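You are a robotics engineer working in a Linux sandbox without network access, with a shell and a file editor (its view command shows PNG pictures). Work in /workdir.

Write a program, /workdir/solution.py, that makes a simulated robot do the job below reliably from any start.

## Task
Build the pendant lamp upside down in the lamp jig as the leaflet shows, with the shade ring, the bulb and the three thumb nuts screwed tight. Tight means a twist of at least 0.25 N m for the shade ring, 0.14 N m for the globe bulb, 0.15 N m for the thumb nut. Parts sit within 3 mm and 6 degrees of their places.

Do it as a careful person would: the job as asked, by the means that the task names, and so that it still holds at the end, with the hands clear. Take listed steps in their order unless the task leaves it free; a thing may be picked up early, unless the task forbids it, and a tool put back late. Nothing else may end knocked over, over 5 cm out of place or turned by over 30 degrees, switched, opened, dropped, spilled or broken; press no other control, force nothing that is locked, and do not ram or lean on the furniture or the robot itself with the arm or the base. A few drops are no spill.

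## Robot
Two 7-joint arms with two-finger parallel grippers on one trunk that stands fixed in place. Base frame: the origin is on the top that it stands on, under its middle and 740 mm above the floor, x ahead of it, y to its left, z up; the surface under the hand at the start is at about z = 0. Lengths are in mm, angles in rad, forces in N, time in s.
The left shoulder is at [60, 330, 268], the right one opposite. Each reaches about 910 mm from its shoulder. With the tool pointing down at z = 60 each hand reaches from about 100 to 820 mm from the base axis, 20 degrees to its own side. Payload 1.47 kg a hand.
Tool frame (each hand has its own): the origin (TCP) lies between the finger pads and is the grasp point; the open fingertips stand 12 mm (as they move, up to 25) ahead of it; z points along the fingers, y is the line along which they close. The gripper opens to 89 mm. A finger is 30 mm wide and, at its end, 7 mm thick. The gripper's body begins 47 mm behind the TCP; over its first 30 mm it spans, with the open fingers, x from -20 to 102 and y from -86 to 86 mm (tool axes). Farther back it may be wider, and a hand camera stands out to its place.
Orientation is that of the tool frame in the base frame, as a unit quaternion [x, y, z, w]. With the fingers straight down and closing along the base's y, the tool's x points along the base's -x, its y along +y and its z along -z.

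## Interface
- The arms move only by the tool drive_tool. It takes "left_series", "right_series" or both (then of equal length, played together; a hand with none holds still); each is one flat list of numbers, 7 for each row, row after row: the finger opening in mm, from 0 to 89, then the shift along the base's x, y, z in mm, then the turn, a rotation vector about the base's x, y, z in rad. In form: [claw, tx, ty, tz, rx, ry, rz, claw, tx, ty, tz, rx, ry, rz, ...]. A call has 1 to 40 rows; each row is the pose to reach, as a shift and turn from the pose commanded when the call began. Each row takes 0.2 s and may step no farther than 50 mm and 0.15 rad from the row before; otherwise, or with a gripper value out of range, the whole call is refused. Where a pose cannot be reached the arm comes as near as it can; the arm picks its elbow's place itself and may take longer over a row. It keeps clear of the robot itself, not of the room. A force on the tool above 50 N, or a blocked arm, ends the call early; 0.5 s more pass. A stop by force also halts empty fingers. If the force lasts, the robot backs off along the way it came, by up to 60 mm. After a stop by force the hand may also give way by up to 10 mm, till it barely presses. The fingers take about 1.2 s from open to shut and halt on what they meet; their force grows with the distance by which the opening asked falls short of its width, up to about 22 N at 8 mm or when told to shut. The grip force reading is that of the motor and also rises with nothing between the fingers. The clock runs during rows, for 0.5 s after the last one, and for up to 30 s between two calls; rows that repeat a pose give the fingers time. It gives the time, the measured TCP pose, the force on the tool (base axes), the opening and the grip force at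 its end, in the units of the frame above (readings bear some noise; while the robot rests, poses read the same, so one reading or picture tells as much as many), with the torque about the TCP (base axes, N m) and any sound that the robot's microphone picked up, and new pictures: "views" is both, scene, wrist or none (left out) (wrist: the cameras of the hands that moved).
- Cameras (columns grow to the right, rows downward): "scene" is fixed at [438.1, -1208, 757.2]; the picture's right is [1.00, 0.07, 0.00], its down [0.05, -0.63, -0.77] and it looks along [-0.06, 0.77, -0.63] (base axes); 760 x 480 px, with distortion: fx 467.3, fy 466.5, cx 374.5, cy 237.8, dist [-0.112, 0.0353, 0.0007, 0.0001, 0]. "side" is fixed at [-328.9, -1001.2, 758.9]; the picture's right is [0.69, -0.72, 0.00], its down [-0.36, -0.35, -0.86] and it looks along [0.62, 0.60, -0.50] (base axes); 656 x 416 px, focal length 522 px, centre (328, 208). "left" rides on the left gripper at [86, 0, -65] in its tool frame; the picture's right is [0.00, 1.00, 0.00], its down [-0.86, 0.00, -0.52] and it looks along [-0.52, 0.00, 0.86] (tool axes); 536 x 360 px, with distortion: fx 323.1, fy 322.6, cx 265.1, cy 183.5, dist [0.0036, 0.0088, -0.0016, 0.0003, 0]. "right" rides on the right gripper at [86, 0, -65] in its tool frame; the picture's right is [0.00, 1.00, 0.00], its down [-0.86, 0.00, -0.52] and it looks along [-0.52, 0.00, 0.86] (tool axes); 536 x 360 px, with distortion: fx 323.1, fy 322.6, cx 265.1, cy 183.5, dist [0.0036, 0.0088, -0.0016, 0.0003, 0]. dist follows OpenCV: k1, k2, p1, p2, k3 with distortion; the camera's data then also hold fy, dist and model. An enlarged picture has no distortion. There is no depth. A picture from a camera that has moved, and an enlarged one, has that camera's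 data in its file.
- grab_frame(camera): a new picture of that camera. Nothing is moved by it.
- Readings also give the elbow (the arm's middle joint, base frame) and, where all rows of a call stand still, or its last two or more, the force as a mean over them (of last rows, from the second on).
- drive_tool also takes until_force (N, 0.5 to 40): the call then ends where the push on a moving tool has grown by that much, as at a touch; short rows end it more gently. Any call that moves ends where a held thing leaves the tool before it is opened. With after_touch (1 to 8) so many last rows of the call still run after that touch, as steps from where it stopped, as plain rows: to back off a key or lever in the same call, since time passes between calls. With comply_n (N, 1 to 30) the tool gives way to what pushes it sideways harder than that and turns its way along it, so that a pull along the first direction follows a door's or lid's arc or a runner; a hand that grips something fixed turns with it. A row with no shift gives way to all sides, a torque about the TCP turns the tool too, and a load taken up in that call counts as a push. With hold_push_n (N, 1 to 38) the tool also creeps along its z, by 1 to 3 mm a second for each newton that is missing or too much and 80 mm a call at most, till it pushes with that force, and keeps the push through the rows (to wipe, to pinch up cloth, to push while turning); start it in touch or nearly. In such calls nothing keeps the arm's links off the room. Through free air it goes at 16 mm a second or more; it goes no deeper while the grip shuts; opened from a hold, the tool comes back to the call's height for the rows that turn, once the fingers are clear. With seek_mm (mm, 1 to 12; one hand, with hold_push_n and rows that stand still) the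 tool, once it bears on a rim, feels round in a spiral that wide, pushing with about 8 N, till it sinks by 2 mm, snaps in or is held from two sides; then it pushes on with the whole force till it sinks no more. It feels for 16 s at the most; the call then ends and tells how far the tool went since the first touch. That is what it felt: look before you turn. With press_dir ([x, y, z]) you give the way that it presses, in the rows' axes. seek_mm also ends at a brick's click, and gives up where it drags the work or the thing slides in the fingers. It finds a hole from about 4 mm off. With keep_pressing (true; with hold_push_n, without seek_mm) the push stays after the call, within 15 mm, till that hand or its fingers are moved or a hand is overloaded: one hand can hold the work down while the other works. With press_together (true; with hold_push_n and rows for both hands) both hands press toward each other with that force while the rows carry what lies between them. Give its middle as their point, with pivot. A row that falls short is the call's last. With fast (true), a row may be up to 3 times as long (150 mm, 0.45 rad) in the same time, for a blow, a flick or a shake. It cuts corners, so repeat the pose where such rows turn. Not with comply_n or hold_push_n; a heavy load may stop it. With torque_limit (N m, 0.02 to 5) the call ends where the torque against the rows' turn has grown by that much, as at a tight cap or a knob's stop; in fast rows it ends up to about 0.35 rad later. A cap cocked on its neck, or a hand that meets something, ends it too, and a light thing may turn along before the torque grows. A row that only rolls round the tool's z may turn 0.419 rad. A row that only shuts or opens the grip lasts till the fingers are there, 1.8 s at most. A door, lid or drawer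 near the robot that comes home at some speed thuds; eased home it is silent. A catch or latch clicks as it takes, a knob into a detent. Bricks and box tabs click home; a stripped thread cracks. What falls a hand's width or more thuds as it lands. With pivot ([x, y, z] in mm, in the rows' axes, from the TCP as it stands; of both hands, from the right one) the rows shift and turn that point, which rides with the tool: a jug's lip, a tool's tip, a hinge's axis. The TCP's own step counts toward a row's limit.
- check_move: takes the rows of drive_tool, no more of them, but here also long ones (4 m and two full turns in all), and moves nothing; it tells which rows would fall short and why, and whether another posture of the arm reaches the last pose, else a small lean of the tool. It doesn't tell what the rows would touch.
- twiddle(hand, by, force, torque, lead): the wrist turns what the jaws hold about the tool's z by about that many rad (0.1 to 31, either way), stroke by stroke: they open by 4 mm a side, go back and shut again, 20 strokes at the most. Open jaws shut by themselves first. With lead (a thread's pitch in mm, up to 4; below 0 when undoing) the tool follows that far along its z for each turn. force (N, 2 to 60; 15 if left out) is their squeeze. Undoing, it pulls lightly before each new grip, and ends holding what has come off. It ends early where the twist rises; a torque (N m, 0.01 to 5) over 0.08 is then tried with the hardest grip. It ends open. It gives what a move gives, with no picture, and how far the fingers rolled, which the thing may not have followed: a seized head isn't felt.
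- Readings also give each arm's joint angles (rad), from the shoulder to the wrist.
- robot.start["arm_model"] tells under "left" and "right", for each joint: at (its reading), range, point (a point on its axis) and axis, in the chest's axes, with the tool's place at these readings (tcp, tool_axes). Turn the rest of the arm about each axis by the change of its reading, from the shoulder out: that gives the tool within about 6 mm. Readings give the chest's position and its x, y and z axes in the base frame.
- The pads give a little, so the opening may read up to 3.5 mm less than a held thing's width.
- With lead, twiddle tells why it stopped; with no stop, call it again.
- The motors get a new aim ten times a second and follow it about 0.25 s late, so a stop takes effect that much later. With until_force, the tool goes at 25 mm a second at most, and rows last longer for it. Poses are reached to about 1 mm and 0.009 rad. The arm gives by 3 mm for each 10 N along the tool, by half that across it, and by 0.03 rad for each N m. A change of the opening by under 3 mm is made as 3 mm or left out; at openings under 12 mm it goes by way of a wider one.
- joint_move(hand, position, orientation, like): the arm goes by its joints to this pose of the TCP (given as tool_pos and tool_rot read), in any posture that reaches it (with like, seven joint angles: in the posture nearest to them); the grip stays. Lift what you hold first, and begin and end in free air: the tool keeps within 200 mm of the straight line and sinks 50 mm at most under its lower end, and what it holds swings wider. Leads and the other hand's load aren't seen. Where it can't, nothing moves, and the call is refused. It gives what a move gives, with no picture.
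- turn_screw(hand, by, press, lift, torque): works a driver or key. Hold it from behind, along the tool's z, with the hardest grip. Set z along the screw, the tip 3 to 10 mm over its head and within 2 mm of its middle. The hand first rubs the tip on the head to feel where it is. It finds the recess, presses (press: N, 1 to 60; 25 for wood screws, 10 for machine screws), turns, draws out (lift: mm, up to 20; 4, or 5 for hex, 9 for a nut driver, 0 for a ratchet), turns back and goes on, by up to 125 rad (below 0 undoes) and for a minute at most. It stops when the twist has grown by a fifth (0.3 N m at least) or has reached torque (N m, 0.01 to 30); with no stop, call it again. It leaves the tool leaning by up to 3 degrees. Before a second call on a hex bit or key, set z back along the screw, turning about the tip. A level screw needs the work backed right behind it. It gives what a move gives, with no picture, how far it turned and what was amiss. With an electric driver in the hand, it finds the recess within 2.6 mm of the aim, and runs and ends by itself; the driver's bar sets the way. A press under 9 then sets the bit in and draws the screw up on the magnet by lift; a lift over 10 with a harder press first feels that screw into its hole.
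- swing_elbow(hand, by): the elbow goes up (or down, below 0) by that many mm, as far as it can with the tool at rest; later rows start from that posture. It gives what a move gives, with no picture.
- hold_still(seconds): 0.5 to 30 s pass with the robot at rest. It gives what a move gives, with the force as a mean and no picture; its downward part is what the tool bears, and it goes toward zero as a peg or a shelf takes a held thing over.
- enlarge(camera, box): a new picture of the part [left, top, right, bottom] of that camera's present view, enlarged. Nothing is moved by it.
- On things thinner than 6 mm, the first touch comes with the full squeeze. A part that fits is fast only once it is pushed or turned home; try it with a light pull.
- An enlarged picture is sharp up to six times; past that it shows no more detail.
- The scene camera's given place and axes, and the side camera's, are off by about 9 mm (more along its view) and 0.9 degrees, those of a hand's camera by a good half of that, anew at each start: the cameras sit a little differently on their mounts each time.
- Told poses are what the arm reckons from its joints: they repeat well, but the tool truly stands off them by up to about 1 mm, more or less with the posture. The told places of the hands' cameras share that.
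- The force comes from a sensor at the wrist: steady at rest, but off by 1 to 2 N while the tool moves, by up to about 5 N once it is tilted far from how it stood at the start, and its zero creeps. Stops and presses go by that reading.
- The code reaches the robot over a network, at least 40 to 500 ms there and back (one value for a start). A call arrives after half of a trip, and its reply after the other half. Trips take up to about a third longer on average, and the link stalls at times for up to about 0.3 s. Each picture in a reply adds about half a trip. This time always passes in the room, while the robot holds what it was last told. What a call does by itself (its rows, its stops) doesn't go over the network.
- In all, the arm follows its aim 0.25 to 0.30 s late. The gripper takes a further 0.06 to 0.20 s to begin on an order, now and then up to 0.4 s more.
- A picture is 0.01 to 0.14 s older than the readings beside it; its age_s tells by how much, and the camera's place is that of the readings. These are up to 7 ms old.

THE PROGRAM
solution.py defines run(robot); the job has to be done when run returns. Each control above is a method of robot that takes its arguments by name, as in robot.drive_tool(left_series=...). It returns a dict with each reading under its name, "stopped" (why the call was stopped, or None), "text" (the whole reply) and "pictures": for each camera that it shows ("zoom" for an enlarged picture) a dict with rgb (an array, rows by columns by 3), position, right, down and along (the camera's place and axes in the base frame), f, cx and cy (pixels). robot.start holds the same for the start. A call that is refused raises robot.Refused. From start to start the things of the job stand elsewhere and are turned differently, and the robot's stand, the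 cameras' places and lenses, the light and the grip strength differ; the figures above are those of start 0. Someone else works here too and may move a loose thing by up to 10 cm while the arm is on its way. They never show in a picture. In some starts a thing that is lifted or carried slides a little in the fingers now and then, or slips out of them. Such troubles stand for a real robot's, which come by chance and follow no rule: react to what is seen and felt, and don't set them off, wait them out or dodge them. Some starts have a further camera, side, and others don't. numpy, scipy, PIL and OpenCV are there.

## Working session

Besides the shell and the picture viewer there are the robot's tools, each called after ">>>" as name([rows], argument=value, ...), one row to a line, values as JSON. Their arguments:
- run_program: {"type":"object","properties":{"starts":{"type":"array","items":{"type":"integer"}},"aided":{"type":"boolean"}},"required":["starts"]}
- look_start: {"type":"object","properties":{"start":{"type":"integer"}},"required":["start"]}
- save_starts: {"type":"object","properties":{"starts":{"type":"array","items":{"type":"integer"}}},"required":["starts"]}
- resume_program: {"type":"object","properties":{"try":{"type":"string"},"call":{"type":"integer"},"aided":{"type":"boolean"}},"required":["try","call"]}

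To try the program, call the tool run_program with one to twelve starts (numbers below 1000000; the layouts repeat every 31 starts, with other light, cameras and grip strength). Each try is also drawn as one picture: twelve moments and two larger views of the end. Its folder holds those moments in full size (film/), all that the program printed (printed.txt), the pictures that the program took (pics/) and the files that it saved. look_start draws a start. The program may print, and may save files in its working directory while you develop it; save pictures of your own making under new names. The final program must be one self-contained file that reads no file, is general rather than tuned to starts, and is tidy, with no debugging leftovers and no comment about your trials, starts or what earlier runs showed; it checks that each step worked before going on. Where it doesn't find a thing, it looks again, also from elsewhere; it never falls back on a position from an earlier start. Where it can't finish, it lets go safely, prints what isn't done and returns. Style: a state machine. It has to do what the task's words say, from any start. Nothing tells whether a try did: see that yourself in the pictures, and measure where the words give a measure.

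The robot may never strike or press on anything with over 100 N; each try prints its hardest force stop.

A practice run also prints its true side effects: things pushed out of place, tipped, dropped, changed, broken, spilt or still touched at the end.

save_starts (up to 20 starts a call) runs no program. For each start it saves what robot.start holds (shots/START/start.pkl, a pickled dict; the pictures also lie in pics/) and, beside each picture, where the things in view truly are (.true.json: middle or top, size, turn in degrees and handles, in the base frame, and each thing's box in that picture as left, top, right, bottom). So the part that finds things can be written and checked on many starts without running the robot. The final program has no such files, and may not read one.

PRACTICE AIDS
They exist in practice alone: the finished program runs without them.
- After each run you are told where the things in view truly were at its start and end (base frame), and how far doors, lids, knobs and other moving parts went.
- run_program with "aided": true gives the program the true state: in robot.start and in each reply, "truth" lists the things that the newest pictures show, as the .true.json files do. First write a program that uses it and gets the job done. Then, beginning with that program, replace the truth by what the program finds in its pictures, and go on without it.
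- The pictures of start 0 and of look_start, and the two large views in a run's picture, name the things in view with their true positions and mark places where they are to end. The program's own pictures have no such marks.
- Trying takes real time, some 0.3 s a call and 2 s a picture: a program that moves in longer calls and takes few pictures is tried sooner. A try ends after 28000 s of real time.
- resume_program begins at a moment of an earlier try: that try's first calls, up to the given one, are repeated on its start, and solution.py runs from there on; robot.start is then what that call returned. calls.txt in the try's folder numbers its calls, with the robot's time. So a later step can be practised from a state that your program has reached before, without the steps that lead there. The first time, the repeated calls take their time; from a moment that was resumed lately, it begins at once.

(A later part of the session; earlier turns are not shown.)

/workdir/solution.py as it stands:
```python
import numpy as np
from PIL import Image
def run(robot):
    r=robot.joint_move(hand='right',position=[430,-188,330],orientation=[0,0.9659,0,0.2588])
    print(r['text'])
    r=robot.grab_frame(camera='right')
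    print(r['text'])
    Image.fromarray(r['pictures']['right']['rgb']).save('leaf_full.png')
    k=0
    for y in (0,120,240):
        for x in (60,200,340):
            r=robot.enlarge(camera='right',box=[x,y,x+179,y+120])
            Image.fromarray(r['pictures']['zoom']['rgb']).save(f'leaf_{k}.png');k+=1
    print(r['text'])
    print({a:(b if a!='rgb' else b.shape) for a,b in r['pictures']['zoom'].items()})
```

View /workdir/runs/003_start0/film.png

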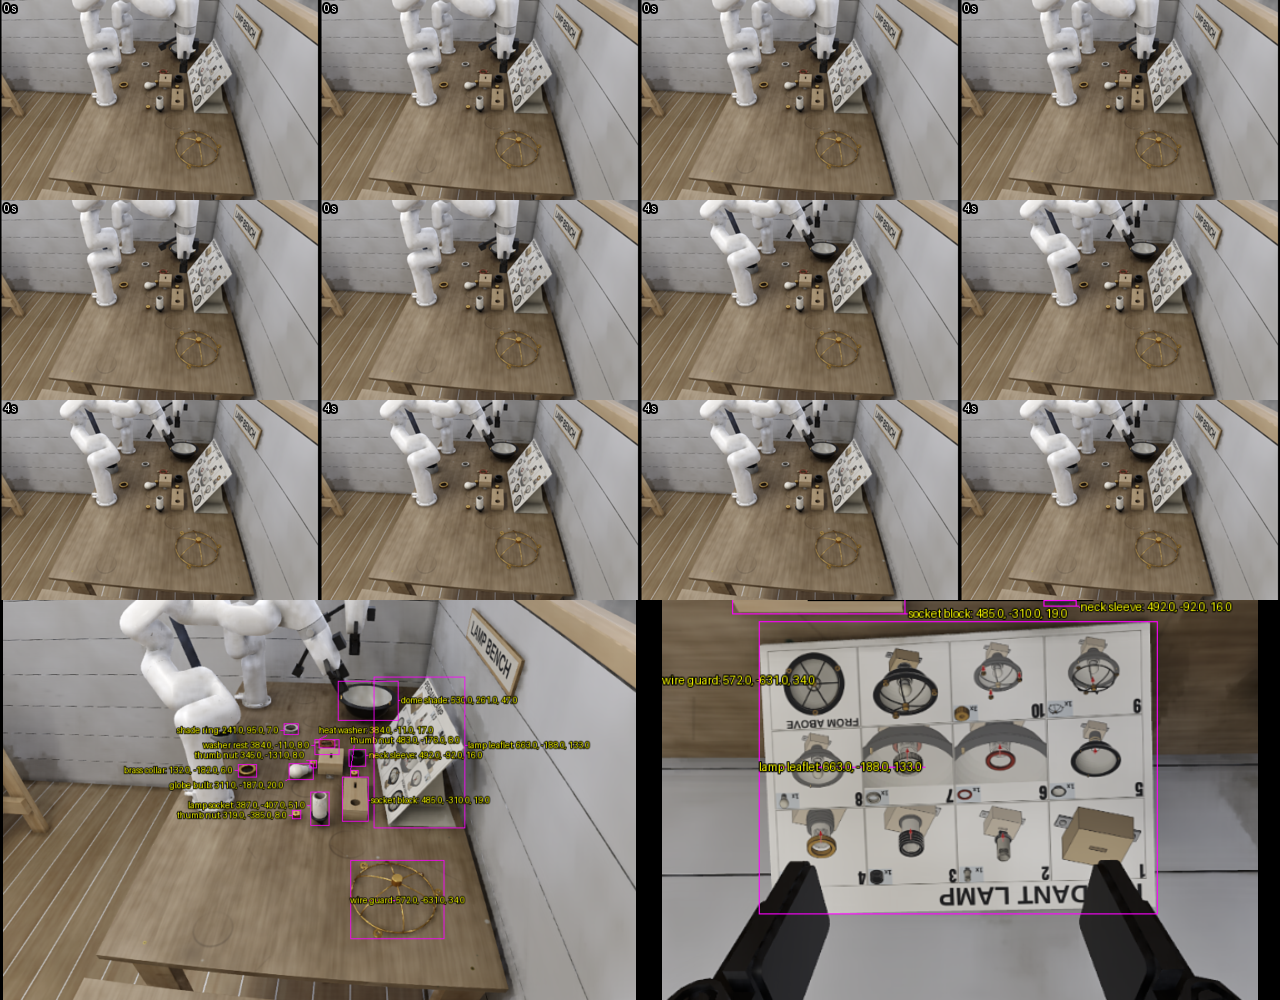

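```bash
cd /workdir/runs/003_start0; python3 -c "
from PIL import Image
W=Image.new('RGB',(1400,1080))
k=0
for j,y in enumerate((0,120,240)):
    for x in (60,200,340):
        im=Image.open(f'leaf_{k}.png');k+=1
        W.paste(im,(int((x-60)*2.97),int(y*2.97)))
W.rotate(180).crop((140,200,1400,1080)).save('/workdir/pics/leaf.png')
"
```

```text
(no output)
```

View /workdir/pics/leaf.png

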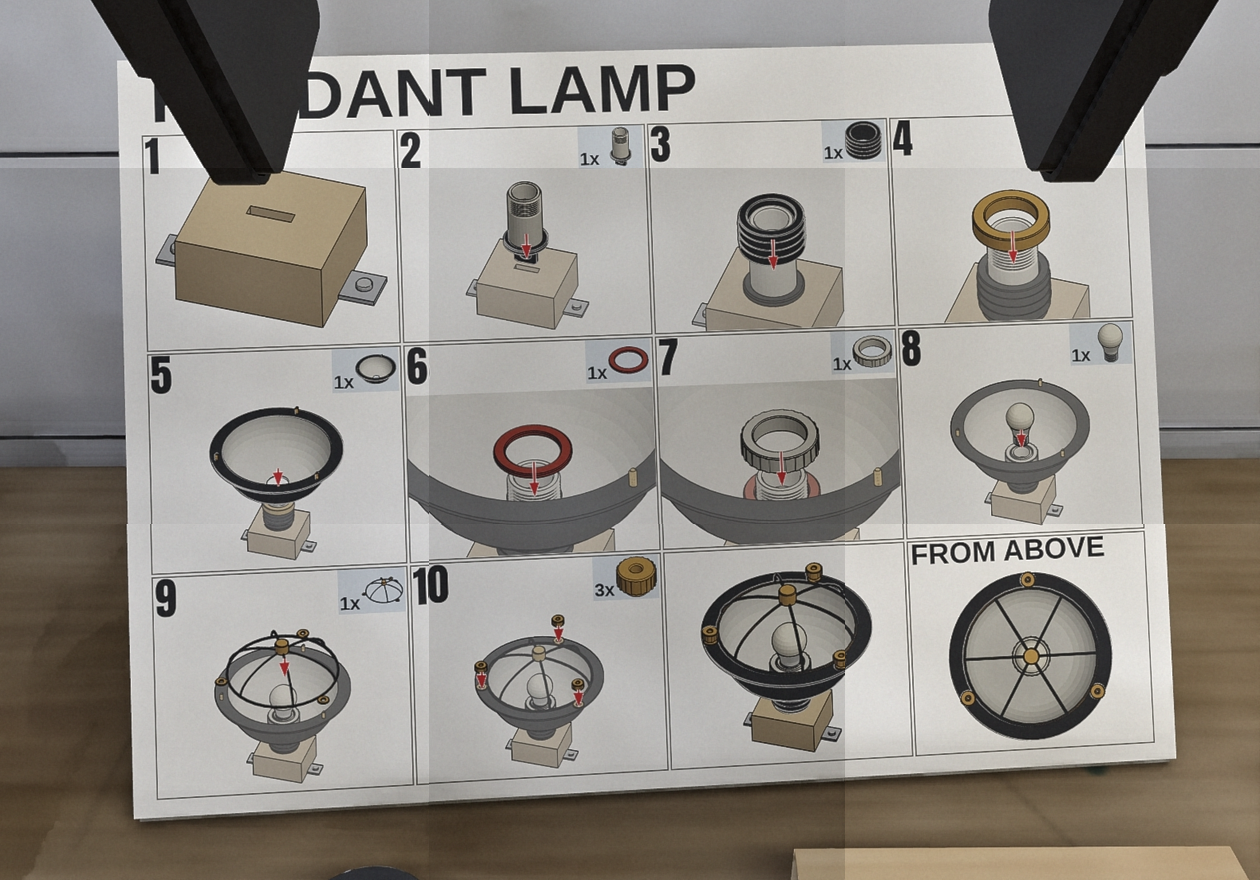

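```bash
cd /workdir; python3 -c "
from PIL import Image
import pickle
for a in range(2):
    W=Image.new('RGB',(760*2,480*3))
    for k in range(6):
        s=[1,4,8,10,13,26,3,7,16,22,27,30][a*6+k]
        st=pickle.load(open(f'shots/{s}/start.pkl','rb'))
        im=Image.fromarray(st['pictures']['scene']['rgb']); print(s,im.size,st['pictures']['side']['rgb'].shape,st['pictures']['left']['rgb'].shape,st['pictures']['left']['f'])
        W.paste(im,((k%2)*760,(k//2)*480))
    W.save(f'pics/sc{a}.png')
"; python3 - <<'E'
import re,collections,numpy as np
d=collections.defaultdict(list)
for l in open('/workdir/lay.txt'):
    if l.startswith('START'): s=int(l.split()[1]); continue
    m=re.match(r'\s+([a-z ]+) (\[.*?\]) (\[.*?\]) (\S+) (\S+)',l)
    d[m[1]].append((s,eval(m[2]),eval(m[3]),float(m[4]),float(m[5])))
for k,v in d.items():
    P=np.array([a[1] for a in v]); print(k,len(v),P.min(0),P.max(0),set(tuple(a[2]) for a in v),set(a[4] for a in v))
for k in ['socket block','lamp leaflet','dome shade','wire guard','washer rest','globe bulb','lamp socket']:
    print(k,[(a[0],int(a[1][0]),int(a[1][1]),int(a[3])) for a in d[k]])
E
```

```text
1 (760, 480) (416, 656, 3) (360, 536, 3) 323.1
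4 (760, 480) (416, 656, 3) (360, 536, 3) 323.1
8 (760, 480) (416, 656, 3) (360, 536, 3) 323.1
10 (760, 480) (416, 656, 3) (360, 536, 3) 323.1
13 (760, 480) (416, 656, 3) (360, 536, 3) 323.1
26 (760, 480) (416, 656, 3) (360, 536, 3) 323.1
3 (760, 480) (416, 656, 3) (360, 536, 3) 323.1
7 (760, 480) (416, 656, 3) (360, 536, 3) 323.1
16 (760, 480) (416, 656, 3) (360, 536, 3) 323.1
22 (760, 480) (416, 656, 3) (360, 536, 3) 323.1
27 (760, 480) (416, 656, 3) (360, 536, 3) 323.1
30 (760, 480) (416, 656, 3) (360, 536, 3) 323.1
brass collar 34 [ 132. -277.    6.] [506. 475.   6.] {(58.0, 58.0, 12.0)} {0.0}
dome shade 34 [308. 226.  47.] [574. 711.  47.] {(240.0, 236.0, 94.0)} {0.0}
globe bulb 34 [ 191. -468.   20.] [548. 228.  20.] {(46.0, 46.0, 84.0)} {79.0}
heat washer 34 [232. -98.  17.] [486. 499.  17.] {(56.0, 56.0, 4.0)} {0.0}
lamp leaflet 34 [ 563. -206.  133.] [682. 297. 133.] {(420.0, 193.0, 265.0)} {0.0}
lamp socket 34 [ 161. -410.   23.] [566.  77.  51.] {(48.0, 48.0, 102.0)} {0.0, 96.0, 46.0, 55.0, 94.0, 95.0}
neck sleeve 34 [ 123. -432.   16.] [492. 484.  16.] {(54.0, 54.0, 32.0)} {0.0}
shade ring 34 [ 123. -248.    7.] [518. 343.   7.] {(56.0, 56.0, 14.0)} {0.0}
socket block 33 [ 385. -312.   19.] [495. 140.  19.] {(150.0, 70.0, 38.0)} {0.0}
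thumb nut 102 [ 121. -495.    8.] [553. 530.   8.] {(22.0, 22.0, 16.0)} {0.0}
washer rest 34 [232. -98.   8.] [486. 499.   8.] {(75.0, 75.0, 15.0)} {0.0}
wire guard 34 [ 213. -668.   34.] [ 609. -111.   34.] {(212.0, 221.0, 70.0)} {0.0}
socket block [(0, 485, -310, -90), (1, 485, -310, -90), (2, 485, -310, -90), (3, 485, -310, -90), (4, 485, 90, -90), (5, 485, -310, -90), (6, 485, -310, -90), (7, 485, -310, -90), (8, 485, -310, -90), (9, 475, -263, -85), (10, 485, -312, -91), (11, 485, -310, -90), (12, 485, -310, -90), (13, 485, -310, -90), (14, 485, -310, -90), (15, 487, -295, -91), (16, 385, -310, -90), (17, 485, -310, -90), (18, 485, -310, -90), (19, 483, -299, -62), (20, 485, -310, -90), (21, 485, -310, -90), (22, 485, -310, -90), (23, 485, -310, -90), (24, 485, -310, -90), (25, 485, -310, -90), (26, 485, 140, -90), (27, 485, -310, -90), (28, 485, -310, -90), (29, 485, -310, -90), (30, 495, -265, -75), (31, 485, -310, -90), (33, 485, -310, -90)]
lamp leaflet [(0, 663, -188, -87), (1, 674, -150, -90), (2, 674, -150, -90), (3, 674, -150, -90), (4, 678, 255, -90), (5, 646, -206, -87), (6, 663, -177, -89), (7, 679, -145, -89), (8, 674, -150, -90), (9, 679, -127, -89), (10, 672, -168, -89), (11, 680, -160, -91), (12, 659, -133, -95), (13, 679, -150, -89), (14, 680, -177, -90), (15, 674, -150, -90), (16, 563, -178, -88), (17, 674, -158, -89), (18, 652, -89, -86), (19, 661, -123, -90), (20, 674, -150, -90), (21, 682, -166, -90), (22, 678, -179, -91), (23, 667, -188, -92), (24, 663, -143, -91), (25, 652, -156, -92), (26, 676, 297, -92), (27, 661, -173, -95), (28, 671, -193, -92), (29, 674, -161, -89), (30, 660, -130, -90), (31, 663, -188, -87), (32, 674, -150, -90), (33, 674, -150, -90)]
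dome shade [(0, 530, 261, -130), (1, 512, 290, -158), (2, 540, 258, -170), (3, 557, 316, 140), (4, 424, 696, 17), (5, 472, 285, -3), (6, 505, 274, 161), (7, 502, 248, -93), (8, 534, 226, 98), (9, 475, 240, -171), (10, 480, 237, 79), (11, 374, 273, 143), (12, 457, 285, -135), (13, 495, 233, -69), (14, 555, 272, 98), (15, 432, 283, -94), (16, 436, 282, 153), (17, 524, 282, 130), (18, 417, 291, 94), (19, 456, 327, -97), (20, 402, 313, -96), (21, 549, 247, 69), (22, 385, 288, -29), (23, 415, 313, 41), (24, 529, 235, -76), (25, 493, 256, -6), (26, 464, 711, -166), (27, 443, 262, -78), (28, 308, 287, 14), (29, 574, 275, -141), (30, 530, 271, -6), (31, 530, 261, -131), (32, 512, 290, -158), (33, 540, 258, -170)]
wire guard [(0, 572, -631, 39), (1, 409, -668, -149), (2, 512, -582, 10), (3, 561, -603, -94), (4, 424, -212, 106), (5, 417, -596, 92), (6, 542, -558, -106), (7, 506, -532, 96), (8, 537, -556, -154), (9, 383, -489, 82), (10, 515, -561, -5), (11, 279, -560, -122), (12, 510, -548, -12), (13, 577, -581, 25), (14, 439, -622, 99), (15, 289, -583, -107), (16, 353, -568, 149), (17, 609, -553, -113), (18, 529, -621, -166), (19, 391, -513, -179), (20, 485, -586, 43), (21, 353, -576, -163), (22, 327, -608, -106), (23, 213, -505, 6), (24, 488, -590, -93), (25, 536, -636, -143), (26, 535, -111, 170), (27, 579, -546, 171), (28, 581, -593, -175), (29, 475, -616, -165), (30, 350, -596, -104), (31, 572, -631, 39), (32, 409, -668, -149), (33, 511, -582, 9)]
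washer rest [(0, 384, -11, -72), (1, 382, 32, -110), (2, 386, -6, -76), (3, 329, 38, -87), (4, 420, 408, -94), (5, 381, 7, -73), (6, 407, -4, -74), (7, 359, 15, -70), (8, 329, -9, -72), (9, 380, 40, -102), (10, 261, -98, -113), (11, 403, 5, -121), (12, 377, 26, -102), (13, 346, 7, -56), (14, 297, -58, -110), (15, 271, -31, -82), (16, 232, 41, -116), (17, 318, 9, -60), (18, 310, 38, -88), (19, 374, 3, -87), (20, 486, 22, -119), (21, 443, -13, -116), (22, 380, 43, -110), (23, 338, 10, -88), (24, 317, 37, -112), (25, 467, 4, -51), (26, 373, 499, -70), (27, 376, 52, -81), (28, 367, -3, -91), (29, 355, 5, -90), (30, 305, 11, -79), (31, 384, -12, -72), (32, 382, 32, -110), (33, 386, -7, -76)]
globe bulb [(0, 311, -187, 36), (1, 466, -468, -167), (2, 387, -403, -112), (3, 354, -219, -21), (4, 256, 228, 5), (5, 410, -338, -19), (6, 321, -276, 28), (7, 334, -200, 0), (8, 239, -164, 134), (9, 266, -363, -82), (10, 361, -397, -23), (11, 283, -209, -82), (12, 284, -236, 90), (13, 418, -339, -15), (14, 325, -287, 87), (15, 246, -300, 154), (16, 299, -331, 0), (17, 287, -297, 70), (18, 316, -460, 30), (19, 278, -318, 27), (20, 548, -136, 55), (21, 512, -206, -41), (22, 401, -304, 106), (23, 467, -185, 125), (24, 368, -350, 58), (25, 191, -229, 159), (26, 351, 190, 144), (27, 254, -456, 169), (28, 284, -458, -159), (29, 457, -35, -19), (30, 480, -162, -134), (31, 311, -187, 36), (32, 466, -468, -167), (33, 387, -403, -112)]
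lamp socket [(0, 387, -407, -43), (1, 502, -183, -158), (2, 512, -194, -126), (3, 346, -406, -2), (4, 166, 77, -134), (5, 327, -210, 174), (6, 478, -181, 91), (7, 353, -376, 1), (8, 494, -168, 91), (9, 555, -184, 100), (10, 527, -205, -114), (11, 337, -321, 135), (12, 257, -343, -154), (13, 566, -278, 89), (14, 161, -237, 139), (15, 556, -132, -7), (16, 199, -172, 98), (17, 256, -99, 152), (18, 400, -410, -11), (19, 365, -210, 60), (20, 389, -343, -148), (21, 370, -241, 179), (22, 510, -175, -50), (23, 515, 76, -139), (24, 191, -285, -19), (25, 421, -235, -12), (26, 229, -29, 131), (27, 396, -374, 23), (28, 363, -284, 103), (29, 364, -283, -139), (30, 381, -358, 103), (31, 387, -407, -43), (32, 502, -183, -158), (33, 512, -194, -126)]
```

View /workdir/pics/sc0.png

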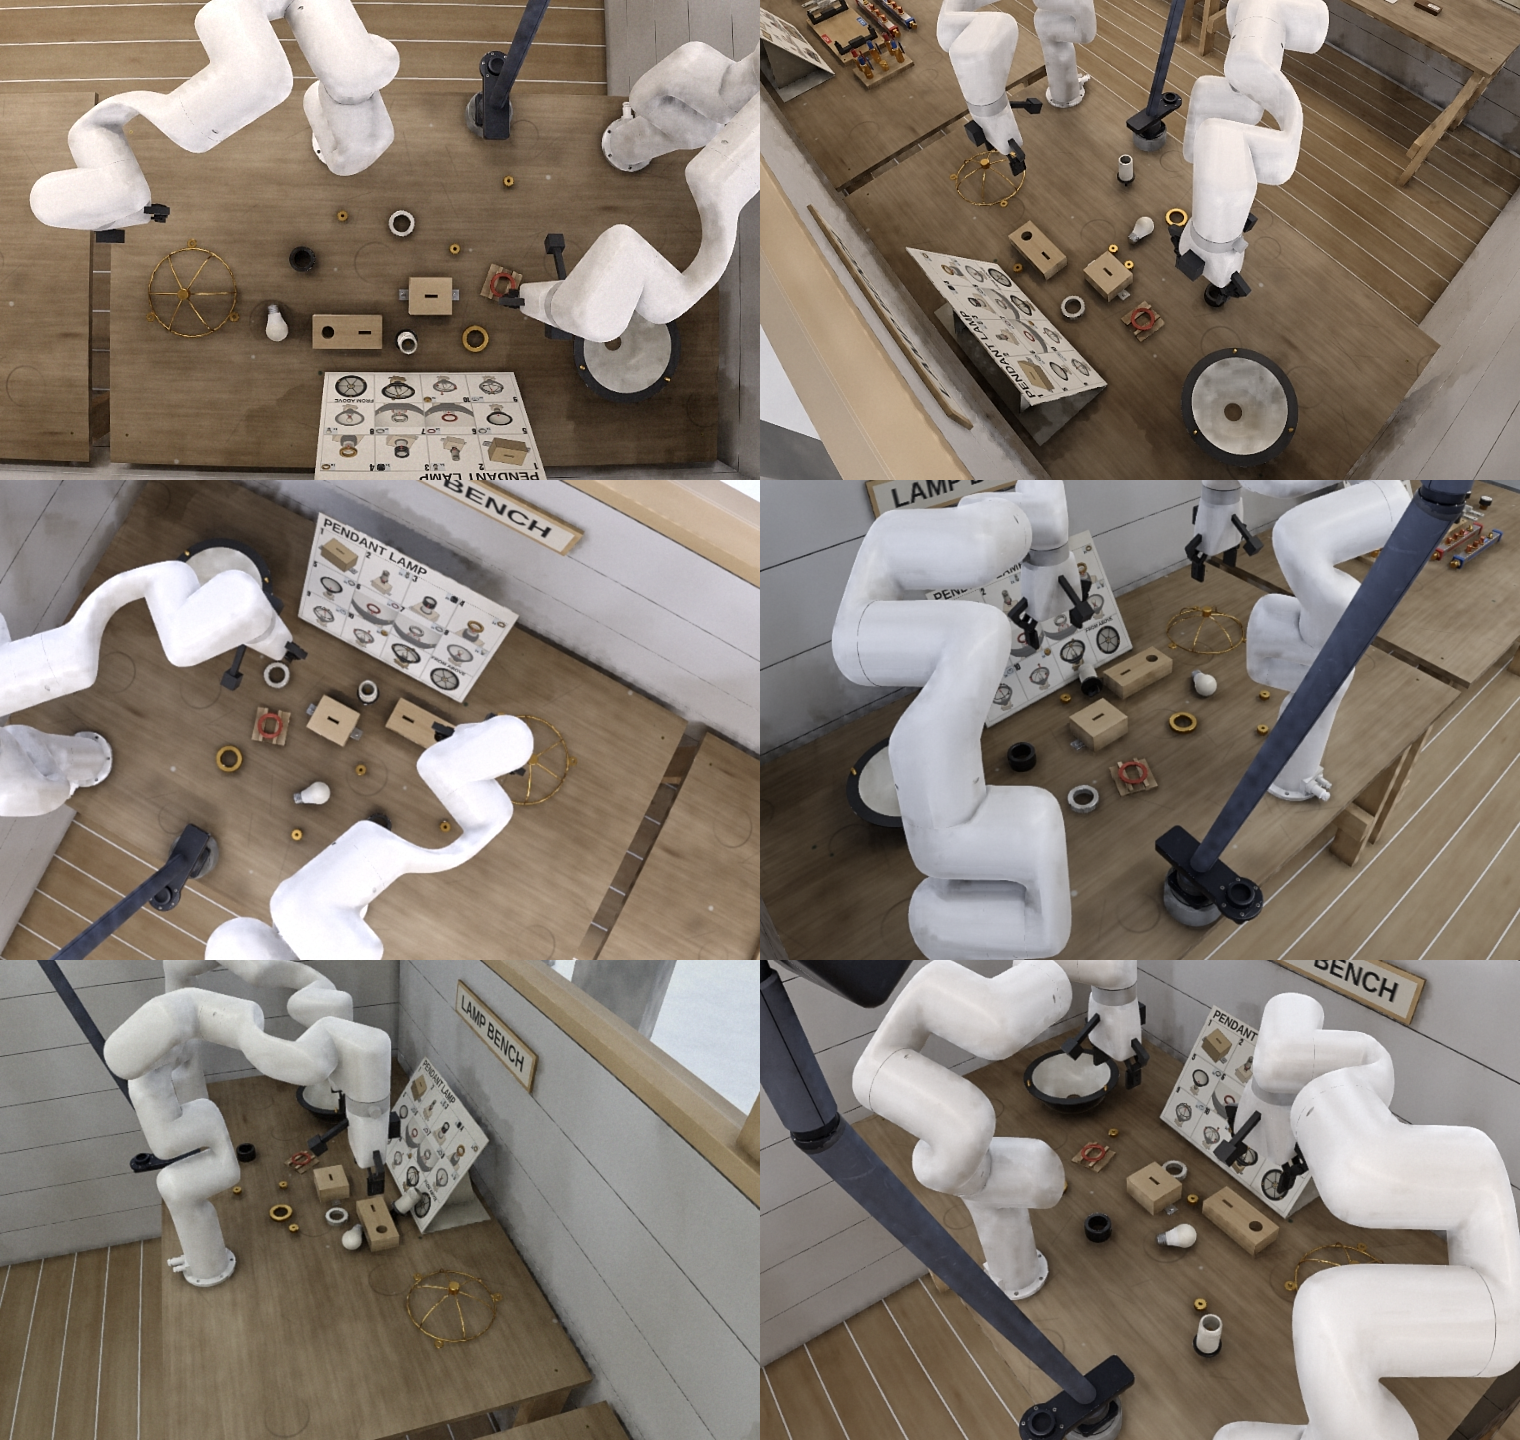

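```bash
cd /workdir; awk '/START/{s=$2} /lamp socket/{print s,$0}' lay.txt; python3 -c "
import json,glob
n=set()
for f in glob.glob('shots/*/pics/*.true.json'):
    j=json.load(open(f))
    for k in j: n.add(('top',k))
    for t in j['things']:
        n.add(t['name'])
        for k in t: n.add(('k',k))
print(n)
"
```

```text
0     lamp socket [387.0, -407.0, 51.0] [48.0, 48.0, 102.0] -43.0 0 si sc ri le 
1     lamp socket [502.0, -183.0, 51.0] [48.0, 48.0, 102.0] -158.0 0 si sc ri le 
2     lamp socket [512.0, -194.0, 51.0] [48.0, 48.0, 102.0] -126.0 0 si sc ri le 
3     lamp socket [346.0, -406.0, 51.0] [48.0, 48.0, 102.0] -2.0 0 si sc ri le 
4     lamp socket [166.0, 77.0, 51.0] [48.0, 48.0, 102.0] -134.0 0 si sc ri le 
5     lamp socket [327.0, -210.0, 51.0] [48.0, 48.0, 102.0] 174.0 0 si sc ri le 
6     lamp socket [478.0, -181.0, 51.0] [48.0, 48.0, 102.0] 91.0 0 si sc ri le 
7     lamp socket [353.0, -376.0, 51.0] [48.0, 48.0, 102.0] 1.0 0 si sc ri le 
8     lamp socket [494.0, -168.0, 51.0] [48.0, 48.0, 102.0] 91.0 0 si sc ri le 
9     lamp socket [555.0, -184.0, 31.0] [48.0, 48.0, 102.0] 100.0 55 si sc ri le 
10     lamp socket [527.0, -205.0, 23.0] [48.0, 48.0, 102.0] -114.0 94 si sc ri le 
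11     lamp socket [337.0, -321.0, 51.0] [48.0, 48.0, 102.0] 135.0 0 si sc ri le 
12     lamp socket [257.0, -343.0, 51.0] [48.0, 48.0, 102.0] -154.0 0 si sc ri le 
13     lamp socket [566.0, -278.0, 36.0] [48.0, 48.0, 102.0] 89.0 46 si sc ri le 
14     lamp socket [161.0, -237.0, 51.0] [48.0, 48.0, 102.0] 139.0 0 si sc ri le 
15     lamp socket [556.0, -132.0, 24.0] [48.0, 48.0, 102.0] -7.0 95 si sc ri le 
16     lamp socket [199.0, -172.0, 51.0] [48.0, 48.0, 102.0] 98.0 0 si sc ri le 
17     lamp socket [256.0, -99.0, 51.0] [48.0, 48.0, 102.0] 152.0 0 si sc ri le 
18     lamp socket [400.0, -410.0, 51.0] [48.0, 48.0, 102.0] -11.0 0 si sc ri le 
19     lamp socket [365.0, -210.0, 23.0] [48.0, 48.0, 102.0] 60.0 96 si sc ri le 
20     lamp socket [389.0, -343.0, 51.0] [48.0, 48.0, 102.0] -148.0 0 si sc ri le 
21     lamp socket [370.0, -241.0, 51.0] [48.0, 48.0, 102.0] 179.0 0 si sc ri le 
22     lamp socket [510.0, -175.0, 51.0] [48.0, 48.0, 102.0] -50.0 0 si sc ri le 
23     lamp socket [515.0, 76.0, 51.0] [48.0, 48.0, 102.0] -139.0 0 si sc ri le 
24     lamp socket [191.0, -285.0, 51.0] [48.0, 48.0, 102.0] -19.0 0 si sc ri le 
25     lamp socket [421.0, -235.0, 24.0] [48.0, 48.0, 102.0] -12.0 95 si sc ri le 
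26     lamp socket [229.0, -29.0, 51.0] [48.0, 48.0, 102.0] 131.0 0 si sc ri le 
27     lamp socket [396.0, -374.0, 51.0] [48.0, 48.0, 102.0] 23.0 0 si sc ri le 
28     lamp socket [363.0, -284.0, 51.0] [48.0, 48.0, 102.0] 103.0 0 si sc ri le 
29     lamp socket [364.0, -283.0, 51.0] [48.0, 48.0, 102.0] -139.0 0 si sc ri le 
30     lamp socket [381.0, -358.0, 23.0] [48.0, 48.0, 102.0] 103.0 96 si sc ri le 
31     lamp socket [387.0, -407.0, 51.0] [48.0, 48.0, 102.0] -43.0 0 si sc ri le 
32     lamp socket [502.0, -183.0, 51.0] [48.0, 48.0, 102.0] -158.0 0 si sc ri le 
33     lamp socket [512.0, -194.0, 51.0] [48.0, 48.0, 102.0] -126.0 0 si sc ri le 
{'brass collar', 'dome shade', ('k', 'foot_top_z'), 'heat washer', 'shade ring', ('k', 'centre'), 'lamp socket', ('k', 'tilt'), ('k', 'size'), 'wire guard', ('top', 'things'), ('k', 'box'), ('top', 'time_s'), ('k', 'yaw'), 'washer rest', 'neck sleeve', ('k', 'name'), 'globe bulb', 'thumb nut', 'lamp leaflet', 'socket block'}
```

>>> look_start(start=10)

```text
time: 0.0
left_tool_pos: [456.1, -80.3, 255.3]
left_tool_rot: [0.0, 1.0, 0.0, 0.0]
left_force: [0.0, 0.0, 0.0]
left_moment: [0.0, 0.0, 0.0]
left_finger_gap: 88.8
left_gripper_force: 0.1
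left_joint angles: [0.709, 0.33, 0.113, 1.541, -0.038, 1.272, -2.313]
left_elbow: [166.0, 232.1, 528.0]
right_tool_pos: [406.8, -451.7, 271.2]
right_tool_rot: [0.001, 1.0, 0.0, 0.001]
right_force: [0.0, 0.0, 0.0]
right_moment: [0.0, 0.0, 0.0]
right_finger_gap: 88.8
right_gripper_force: 0.0
right_joint angles: [-1.124, -0.487, 0.658, 2.274, 0.305, 1.276, 2.527]
right_elbow: [45.9, -226.0, 546.1]
chest position: [0.0, -0.2, 268.0]
chest axes: [[1.0, 0.0, 0.0], [0.0, 1.0, 0.0], [0.0, 0.0, 1.0]]
pictures: runs/004_start10/pics/000_scene.png, runs/004_start10/pics/000_right.png, runs/004_start10/pics/000_left.png, runs/004_start10/pics/000_side.png
```

```bash
mkdir -p /workdir/dev; cd /workdir/dev; cat > base.py <<'E'
import numpy as np, cv2, pickle
from PIL import Image
from scipy.spatial.transform import Rotation as Rot
DOWN=np.array([[-1.,0,0],[0,1,0],[0,0,-1]])
def Rz(a): return Rot.from_rotvec([0,0,a]).as_matrix()
def Rv(v): return Rot.from_rotvec(v).as_matrix()
CAMP=np.array([86.,0,-65]); CAMA=np.array([-0.52,0,0.854])
class Rig:
    def __init__(s,robot):
        s.robot=robot; s.r=robot.start; s.cmd={}; s.gap={}
        s.truth={}
        for t in robot.start.get('truth',[]): s.truth.setdefault(t['name'],[]).append(t)
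        for h in ('left','right'): s.cmd[h]=s.pose(h); s.gap[h]=min(89,s.r[h+'_finger_gap'])
    def pose(s,h): return np.array(s.r[h+'_tool_pos']),Rot.from_quat(s.r[h+'_tool_rot']).as_matrix()
    def path(s,h,way,step=40,astep=0.13,**kw):
        p0,R0=s.cmd[h]; rows=[]; pa,Ra,ga=p0,R0,s.gap[h]; poses=[]
        for w in way:
            p,R=w[0],w[1]; g=w[2] if len(w)>2 and w[2] is not None else ga
            p=pa if p is None else np.array(p,float); R=Ra if R is None else R
            rv=Rot.from_matrix(R@Ra.T).as_rotvec()
            n=max(1,int(np.ceil(max(np.linalg.norm(p-pa)/step,np.linalg.norm(rv)/astep))))
            for i in range(1,n+1): poses.append((pa+(p-pa)*i/n,Rv(rv*i/n)@Ra,g))
            pa,Ra,ga=p,R,g
        while poses:
            part,poses=poses[:40],poses[40:]
            p0,R0=s.cmd[h]; rows=[]
            for p,R,g in part: rows+=[float(g),*map(float,p-p0),*map(float,Rot.from_matrix(R@R0.T).as_rotvec())]
            s.r=s.robot.drive_tool(**{h+'_series':rows},**kw)
            s.gap[h]=part[-1][2]
            if s.r['stopped']:
                print('STOP',s.r['stopped']); s.cmd[h]=s.pose(h); break
            s.cmd[h]=part[-1][:2]
            e=np.linalg.norm(s.pose(h)[0]-s.cmd[h][0])
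            if e>4: print('off',e,s.r['text'][:300]); s.cmd[h]=s.pose(h)
        return s.r
    def go(s,h,p=None,R=None,g=None,**kw): return s.path(h,[(p,R,g)],**kw)
    def jm(s,h,p,R,**kw):
        s.r=s.robot.joint_move(hand=h,position=[float(x) for x in p],orientation=[float(x) for x in Rot.from_matrix(R).as_quat()],**kw)
        s.cmd[h]=(np.array(p,float),R); return s.r
    def aim(s,target,R,d):
        return np.array(target)-R@(CAMP+CAMA*d)
    def zoom(s,h,target,size,name=None):
        p,R=s.pose(h); c=p+R@CAMP; v=R.T@(np.array(target)-c)
        z=v@CAMA; u=265.1+323.1*v[1]/z; w=183.5+323.1*(v@np.array([-0.854,0,-0.52]))/z
        hh=max(30,size*323/z/2); hw=hh*536/360
        u=np.clip(u,hw,536-hw); w=np.clip(w,hh,360-hh)
        r=s.robot.enlarge(camera=h,box=[int(u-hw),int(w-hh),int(u+hw),int(w+hh)])
        if name: Image.fromarray(r['pictures']['zoom']['rgb']).save(name+'.png')
        return r['pictures']['zoom']
    def show(s,h,tag=''):
        r=s.r; print(tag,'t',r['time'],'p',r[h+'_tool_pos'],'q',r[h+'_tool_rot'],'F',r[h+'_force'],'M',r[h+'_moment'],'gap',r[h+'_finger_gap'],r[h+'_gripper_force'],'J',r[h+'_joint angles'],'stop',r['stopped'],'|',' / '.join(l for l in r['text'].split('\n') if not l.startswith(('left_','right_','chest','time'))))
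E
cat > e1.py <<'E'
def run(robot):
    g=Rig(robot); T=g.truth
    g.go('left',[350,330,350],DOWN)
    h='right'
    def look(h,name,c,R,d,size):
        p=g.aim(c,R,d)
        g.path(h,[(np.r_[g.cmd[h][0][:2],max(g.cmd[h][0][2],200)],None),(np.r_[p[:2],max(p[2],200)],R),(p,R)])
        g.show(h,name)
        g.zoom(h,c,size,name)
    tilt=Rv([0,0.45,0])@DOWN
    flat=Rv([0,-0.3,0])@DOWN
    for n,size in [('lamp socket',130),('globe bulb',110),('socket block',150),('thumb nut',40)]:
        c=T[n][0]['centre']; k=n.split()[-1]
        look(h,k+'_a',c,DOWN,270,size)
        look(h,k+'_b',c,tilt,300,size)
    c=T['wire guard'][0]['centre']
    look(h,'guard_a',c,DOWN,300,230)
    g.zoom(h,[c[0],c[1],60],60,'guard_a2')
    g.zoom(h,[c[0]-80,c[1]-80,0],80,'guard_a3')
    look(h,'guard_b',c,tilt,300,230)
    g.go(h,[350,-400,350],DOWN)
    h='left'
    for n,size in [('neck sleeve',70),('heat washer',100),('shade ring',70),('dome shade',250)]:
        c=T[n][0]['centre']; k=n.split()[-1]
        look(h,k+'_a',c,DOWN,300 if k=='shade' else 270,size)
        look(h,k+'_b',c,tilt,300,size)
    look(h,'jig_a',[400,-130,50],DOWN,270,130)
    look(h,'jig_b',[400,-130,50],tilt,270,130)
E
cat base.py e1.py > ../solution.py
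```

```text
(no output)
```

>>> run_program(starts=[0], aided=true)

```text
start 0: the program ran to its end; ended at 58 s after 44 calls; force stops 0; side effects: none; picture: runs/005_start0/film.png
truly, at the start (base frame, mm): lamp socket middle [387.0, -407.0, 51.0], turned -43.0 degrees; neck sleeve middle [492.0, -92.0, 16.0], turned -145.0 degrees; brass collar middle [132.0, -182.0, 6.0], turned -63.0 degrees; dome shade middle [530.0, 261.0, 47.0], turned -130.0 degrees; heat washer middle [384.0, -11.0, 17.0], turned -72.0 degrees; wire guard middle [572.0, -631.0, 34.0], turned 39.0 degrees; shade ring middle [241.0, 95.0, 7.0], turned -123.0 degrees; globe bulb middle [311.0, -187.0, 20.0], turned 36.0 degrees; thumb nut middle [345.0, -131.0, 8.0], turned 23.0 degrees; thumb nut middle [319.0, -385.0, 8.0], turned 21.0 degrees; thumb nut middle [483.0, -176.0, 8.0], turned 51.0 degrees; socket block middle [485.0, -310.0, 19.0], turned -90.0 degrees; washer rest middle [384.0, -11.0, 8.0], turned -72.0 degrees; lamp leaflet middle [663.0, -188.0, 133.0], turned -87.0 degrees
truly, at the end (base frame, mm): lamp socket middle [387.0, -407.0, 51.0], turned -43.0 degrees; neck sleeve middle [492.0, -92.0, 16.0], turned -145.0 degrees; brass collar middle [132.0, -182.0, 6.0], turned -63.0 degrees; dome shade middle [530.0, 261.0, 47.0], turned -130.0 degrees; heat washer middle [384.0, -11.0, 17.0], turned -72.0 degrees; wire guard middle [572.0, -631.0, 34.0], turned 39.0 degrees; shade ring middle [241.0, 95.0, 7.0], turned -123.0 degrees; globe bulb middle [311.0, -187.0, 20.0], turned 36.0 degrees; thumb nut middle [345.0, -131.0, 8.0], turned 23.0 degrees; thumb nut middle [319.0, -385.0, 8.0], turned 21.0 degrees; thumb nut middle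 [483.0, -176.0, 8.0], turned 51.0 degrees; washer rest middle [384.0, -11.0, 8.0], turned -72.0 degrees; lamp leaflet middle [663.0, -188.0, 133.0], turned -87.0 degrees; socket block middle [485.0, -310.0, 19.0], turned -90.0 degrees
left_joint angles: [0.592, 1.051, 0.223, 0.469, 0.084, 1.941, -2.391]
left_elbow: [286.0, 163.7, 369.
sleeve_b t 35.8 p [506.6, -92.0, 216.8] q [0.001, 0.979, 0.0, -0.205] F [0.0, 0.5, -0.1] M [-0.07, 0.01, 0.03] gap 88.8 0.0 J [0.592, 1.051, 0.223, 0.469, 0.084, 1.941, -2.391] stop None | left hand out of reach, approached as far as the arm can: row 5 (row 5: the arm is stretched; short by 6.0 mm and 0.035 rad) / left joints allow a turn about the tool's z of: [0.698, -5.585]
washer_a t 38.4 p [329.2, -10.5, 183.0] q [0.0, 1.0, -0.002, 0.0] F [0.2, 0.3, 0.1] M [-0.05, 0.03, 0.01] gap 88.8 0.0 J [0.595, -0.068, 0.3, 2.251, 0.028, 0.955, -2.262] stop None | left joints allow a turn about the tool's z of: [0.698, -5.236]
washer_b t 40.6 p [403.7, -10.8, 220.1] q [-0.001, 0.975, 0.0, -0.223] F [0.0, 0.3, -0.1] M [-0.04, 0.02, 0.02] gap 88.8 0.0 J [0.529, 0.346, 0.143, 1.614, 0.227, 1.545, -2.517] stop None | left joints allow a turn about the tool's z of: [0.524, -5.76]
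ring_a t 43.4 p [186.6, 94.9, 173.3] q [-0.003, 1.0, -0.001, -0.003] F [0.0, 0.1, 0.0] M [-0.02, 0.01, 0.01] gap 88.8 0.1 J [0.719, -0.714, 0.34, 2.78, 0.26, 1.063, -2.285] stop None | left joints allow a turn about the tool's z of: [2.094, -6.283]
ring_b t 45.6 p [260.8, 95.0, 210.1] q [-0.001, 0.975, -0.001, -0.223] F [0.1, 0.6, 0.1] M [-0.08, 0.01, 0.04] gap 88.8 0.1 J [0.62, -0.239, 0.037, 2.335, 0.281, 1.417, -2.581] stop None | left joints allow a turn about the tool's z of: [0.524, -5.76]
shade_a t 49.0 p [459.2, 260.2, 238.4] q [-0.001, 1.0, -0.003, -0.001] F [0.0, 0.4, -0.2] M [-0.05, 0.01, 0.0] gap 88.8 0.1 J [0.396, -0.223, -0.209, 2.243, -0.045, 1.121, -2.929] stop None | left joints allow a turn about the tool's z of: [0.175, -6.109]
shade_b t 51.0 p [549.2, 260.5, 249.7] q [-0.001, 0.974, -0.001, -0.225] F [0.2, 0.7, -0.2] M [-0.08, 0.03, 0.03] gap 88.8 0.0 J [0.208, 0.482, -0.129, 1.312, 0.098, 1.803, -3.061] stop None | left joints allow a turn about the tool's z of: [0.0, -6.283]
jig_a t 55.5 p [346.0, -129.7, 215.7] q [-0.001, 1.0, -0.002, -0.003] F [0.2, 0.4, -0.1] M [-0.05, 0.03, 0.01] gap 88.8 0.0 J [0.775, 0.257, 0.264, 1.765, -0.066, 1.129, -2.08] stop None | left joints allow a turn about the tool's z of: [1.047, -2.443]
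jig_b t 57.7 p [422.9, -129.6, 223.3] q [0.0, 0.974, -0.002, -0.227] F [-0.1, 0.5, 0.2] M [-0.06, -0.02, 0.04] gap 88.8 0.1 J [0.642, 0.742, 0.227, 1.012, 0.185, 1.709, -2.311] stop None | left joints allow a turn about the tool's z of: [0.873, -5.585]
```

```bash
cd /workdir; cat > mont.py <<'E'
import sys
from PIL import Image,ImageDraw
import os
def mont(files,out,cols=3,rot=0,scale=1.0):
    ims=[Image.open(f).convert('RGB').rotate(rot) for f in files]
    if scale!=1: ims=[i.resize((int(i.width*scale),int(i.height*scale)),Image.LANCZOS) for i in ims]
    w=max(i.width for i in ims);h=max(i.height for i in ims)
    W=Image.new('RGB',(w*min(cols,len(ims)),h*((len(ims)+cols-1)//cols)))
    for k,(i,f) in enumerate(zip(ims,files)):
        ImageDraw.Draw(i).text((3,3),'/'.join(f.split('/')[-3:]) if 'pics' in f else os.path.basename(f),fill=(0,255,0))
        W.paste(i,((k%cols)*w,(k//cols)*h))
    W.save(out)
if __name__=='__main__':
    a=sys.argv[1:]
    mont(a[3:],'/workdir/pics/m.png',int(a[0]),int(a[1]),float(a[2]))
E
cd runs/005_start0; python3 ../../mont.py 3 180 1 socket_a.png socket_b.png bulb_a.png bulb_b.png block_a.png block_b.png nut_a.png nut_b.png jig_a.png; cp ../../pics/m.png ../../pics/m1.png;  python3 ../../mont.py 3 180 1 guard_a.png guard_a2.png guard_a3.png guard_b.png sleeve_a.png washer_a.png ring_a.png shade_a.png shade_b.png
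```

```text
(no output)
```

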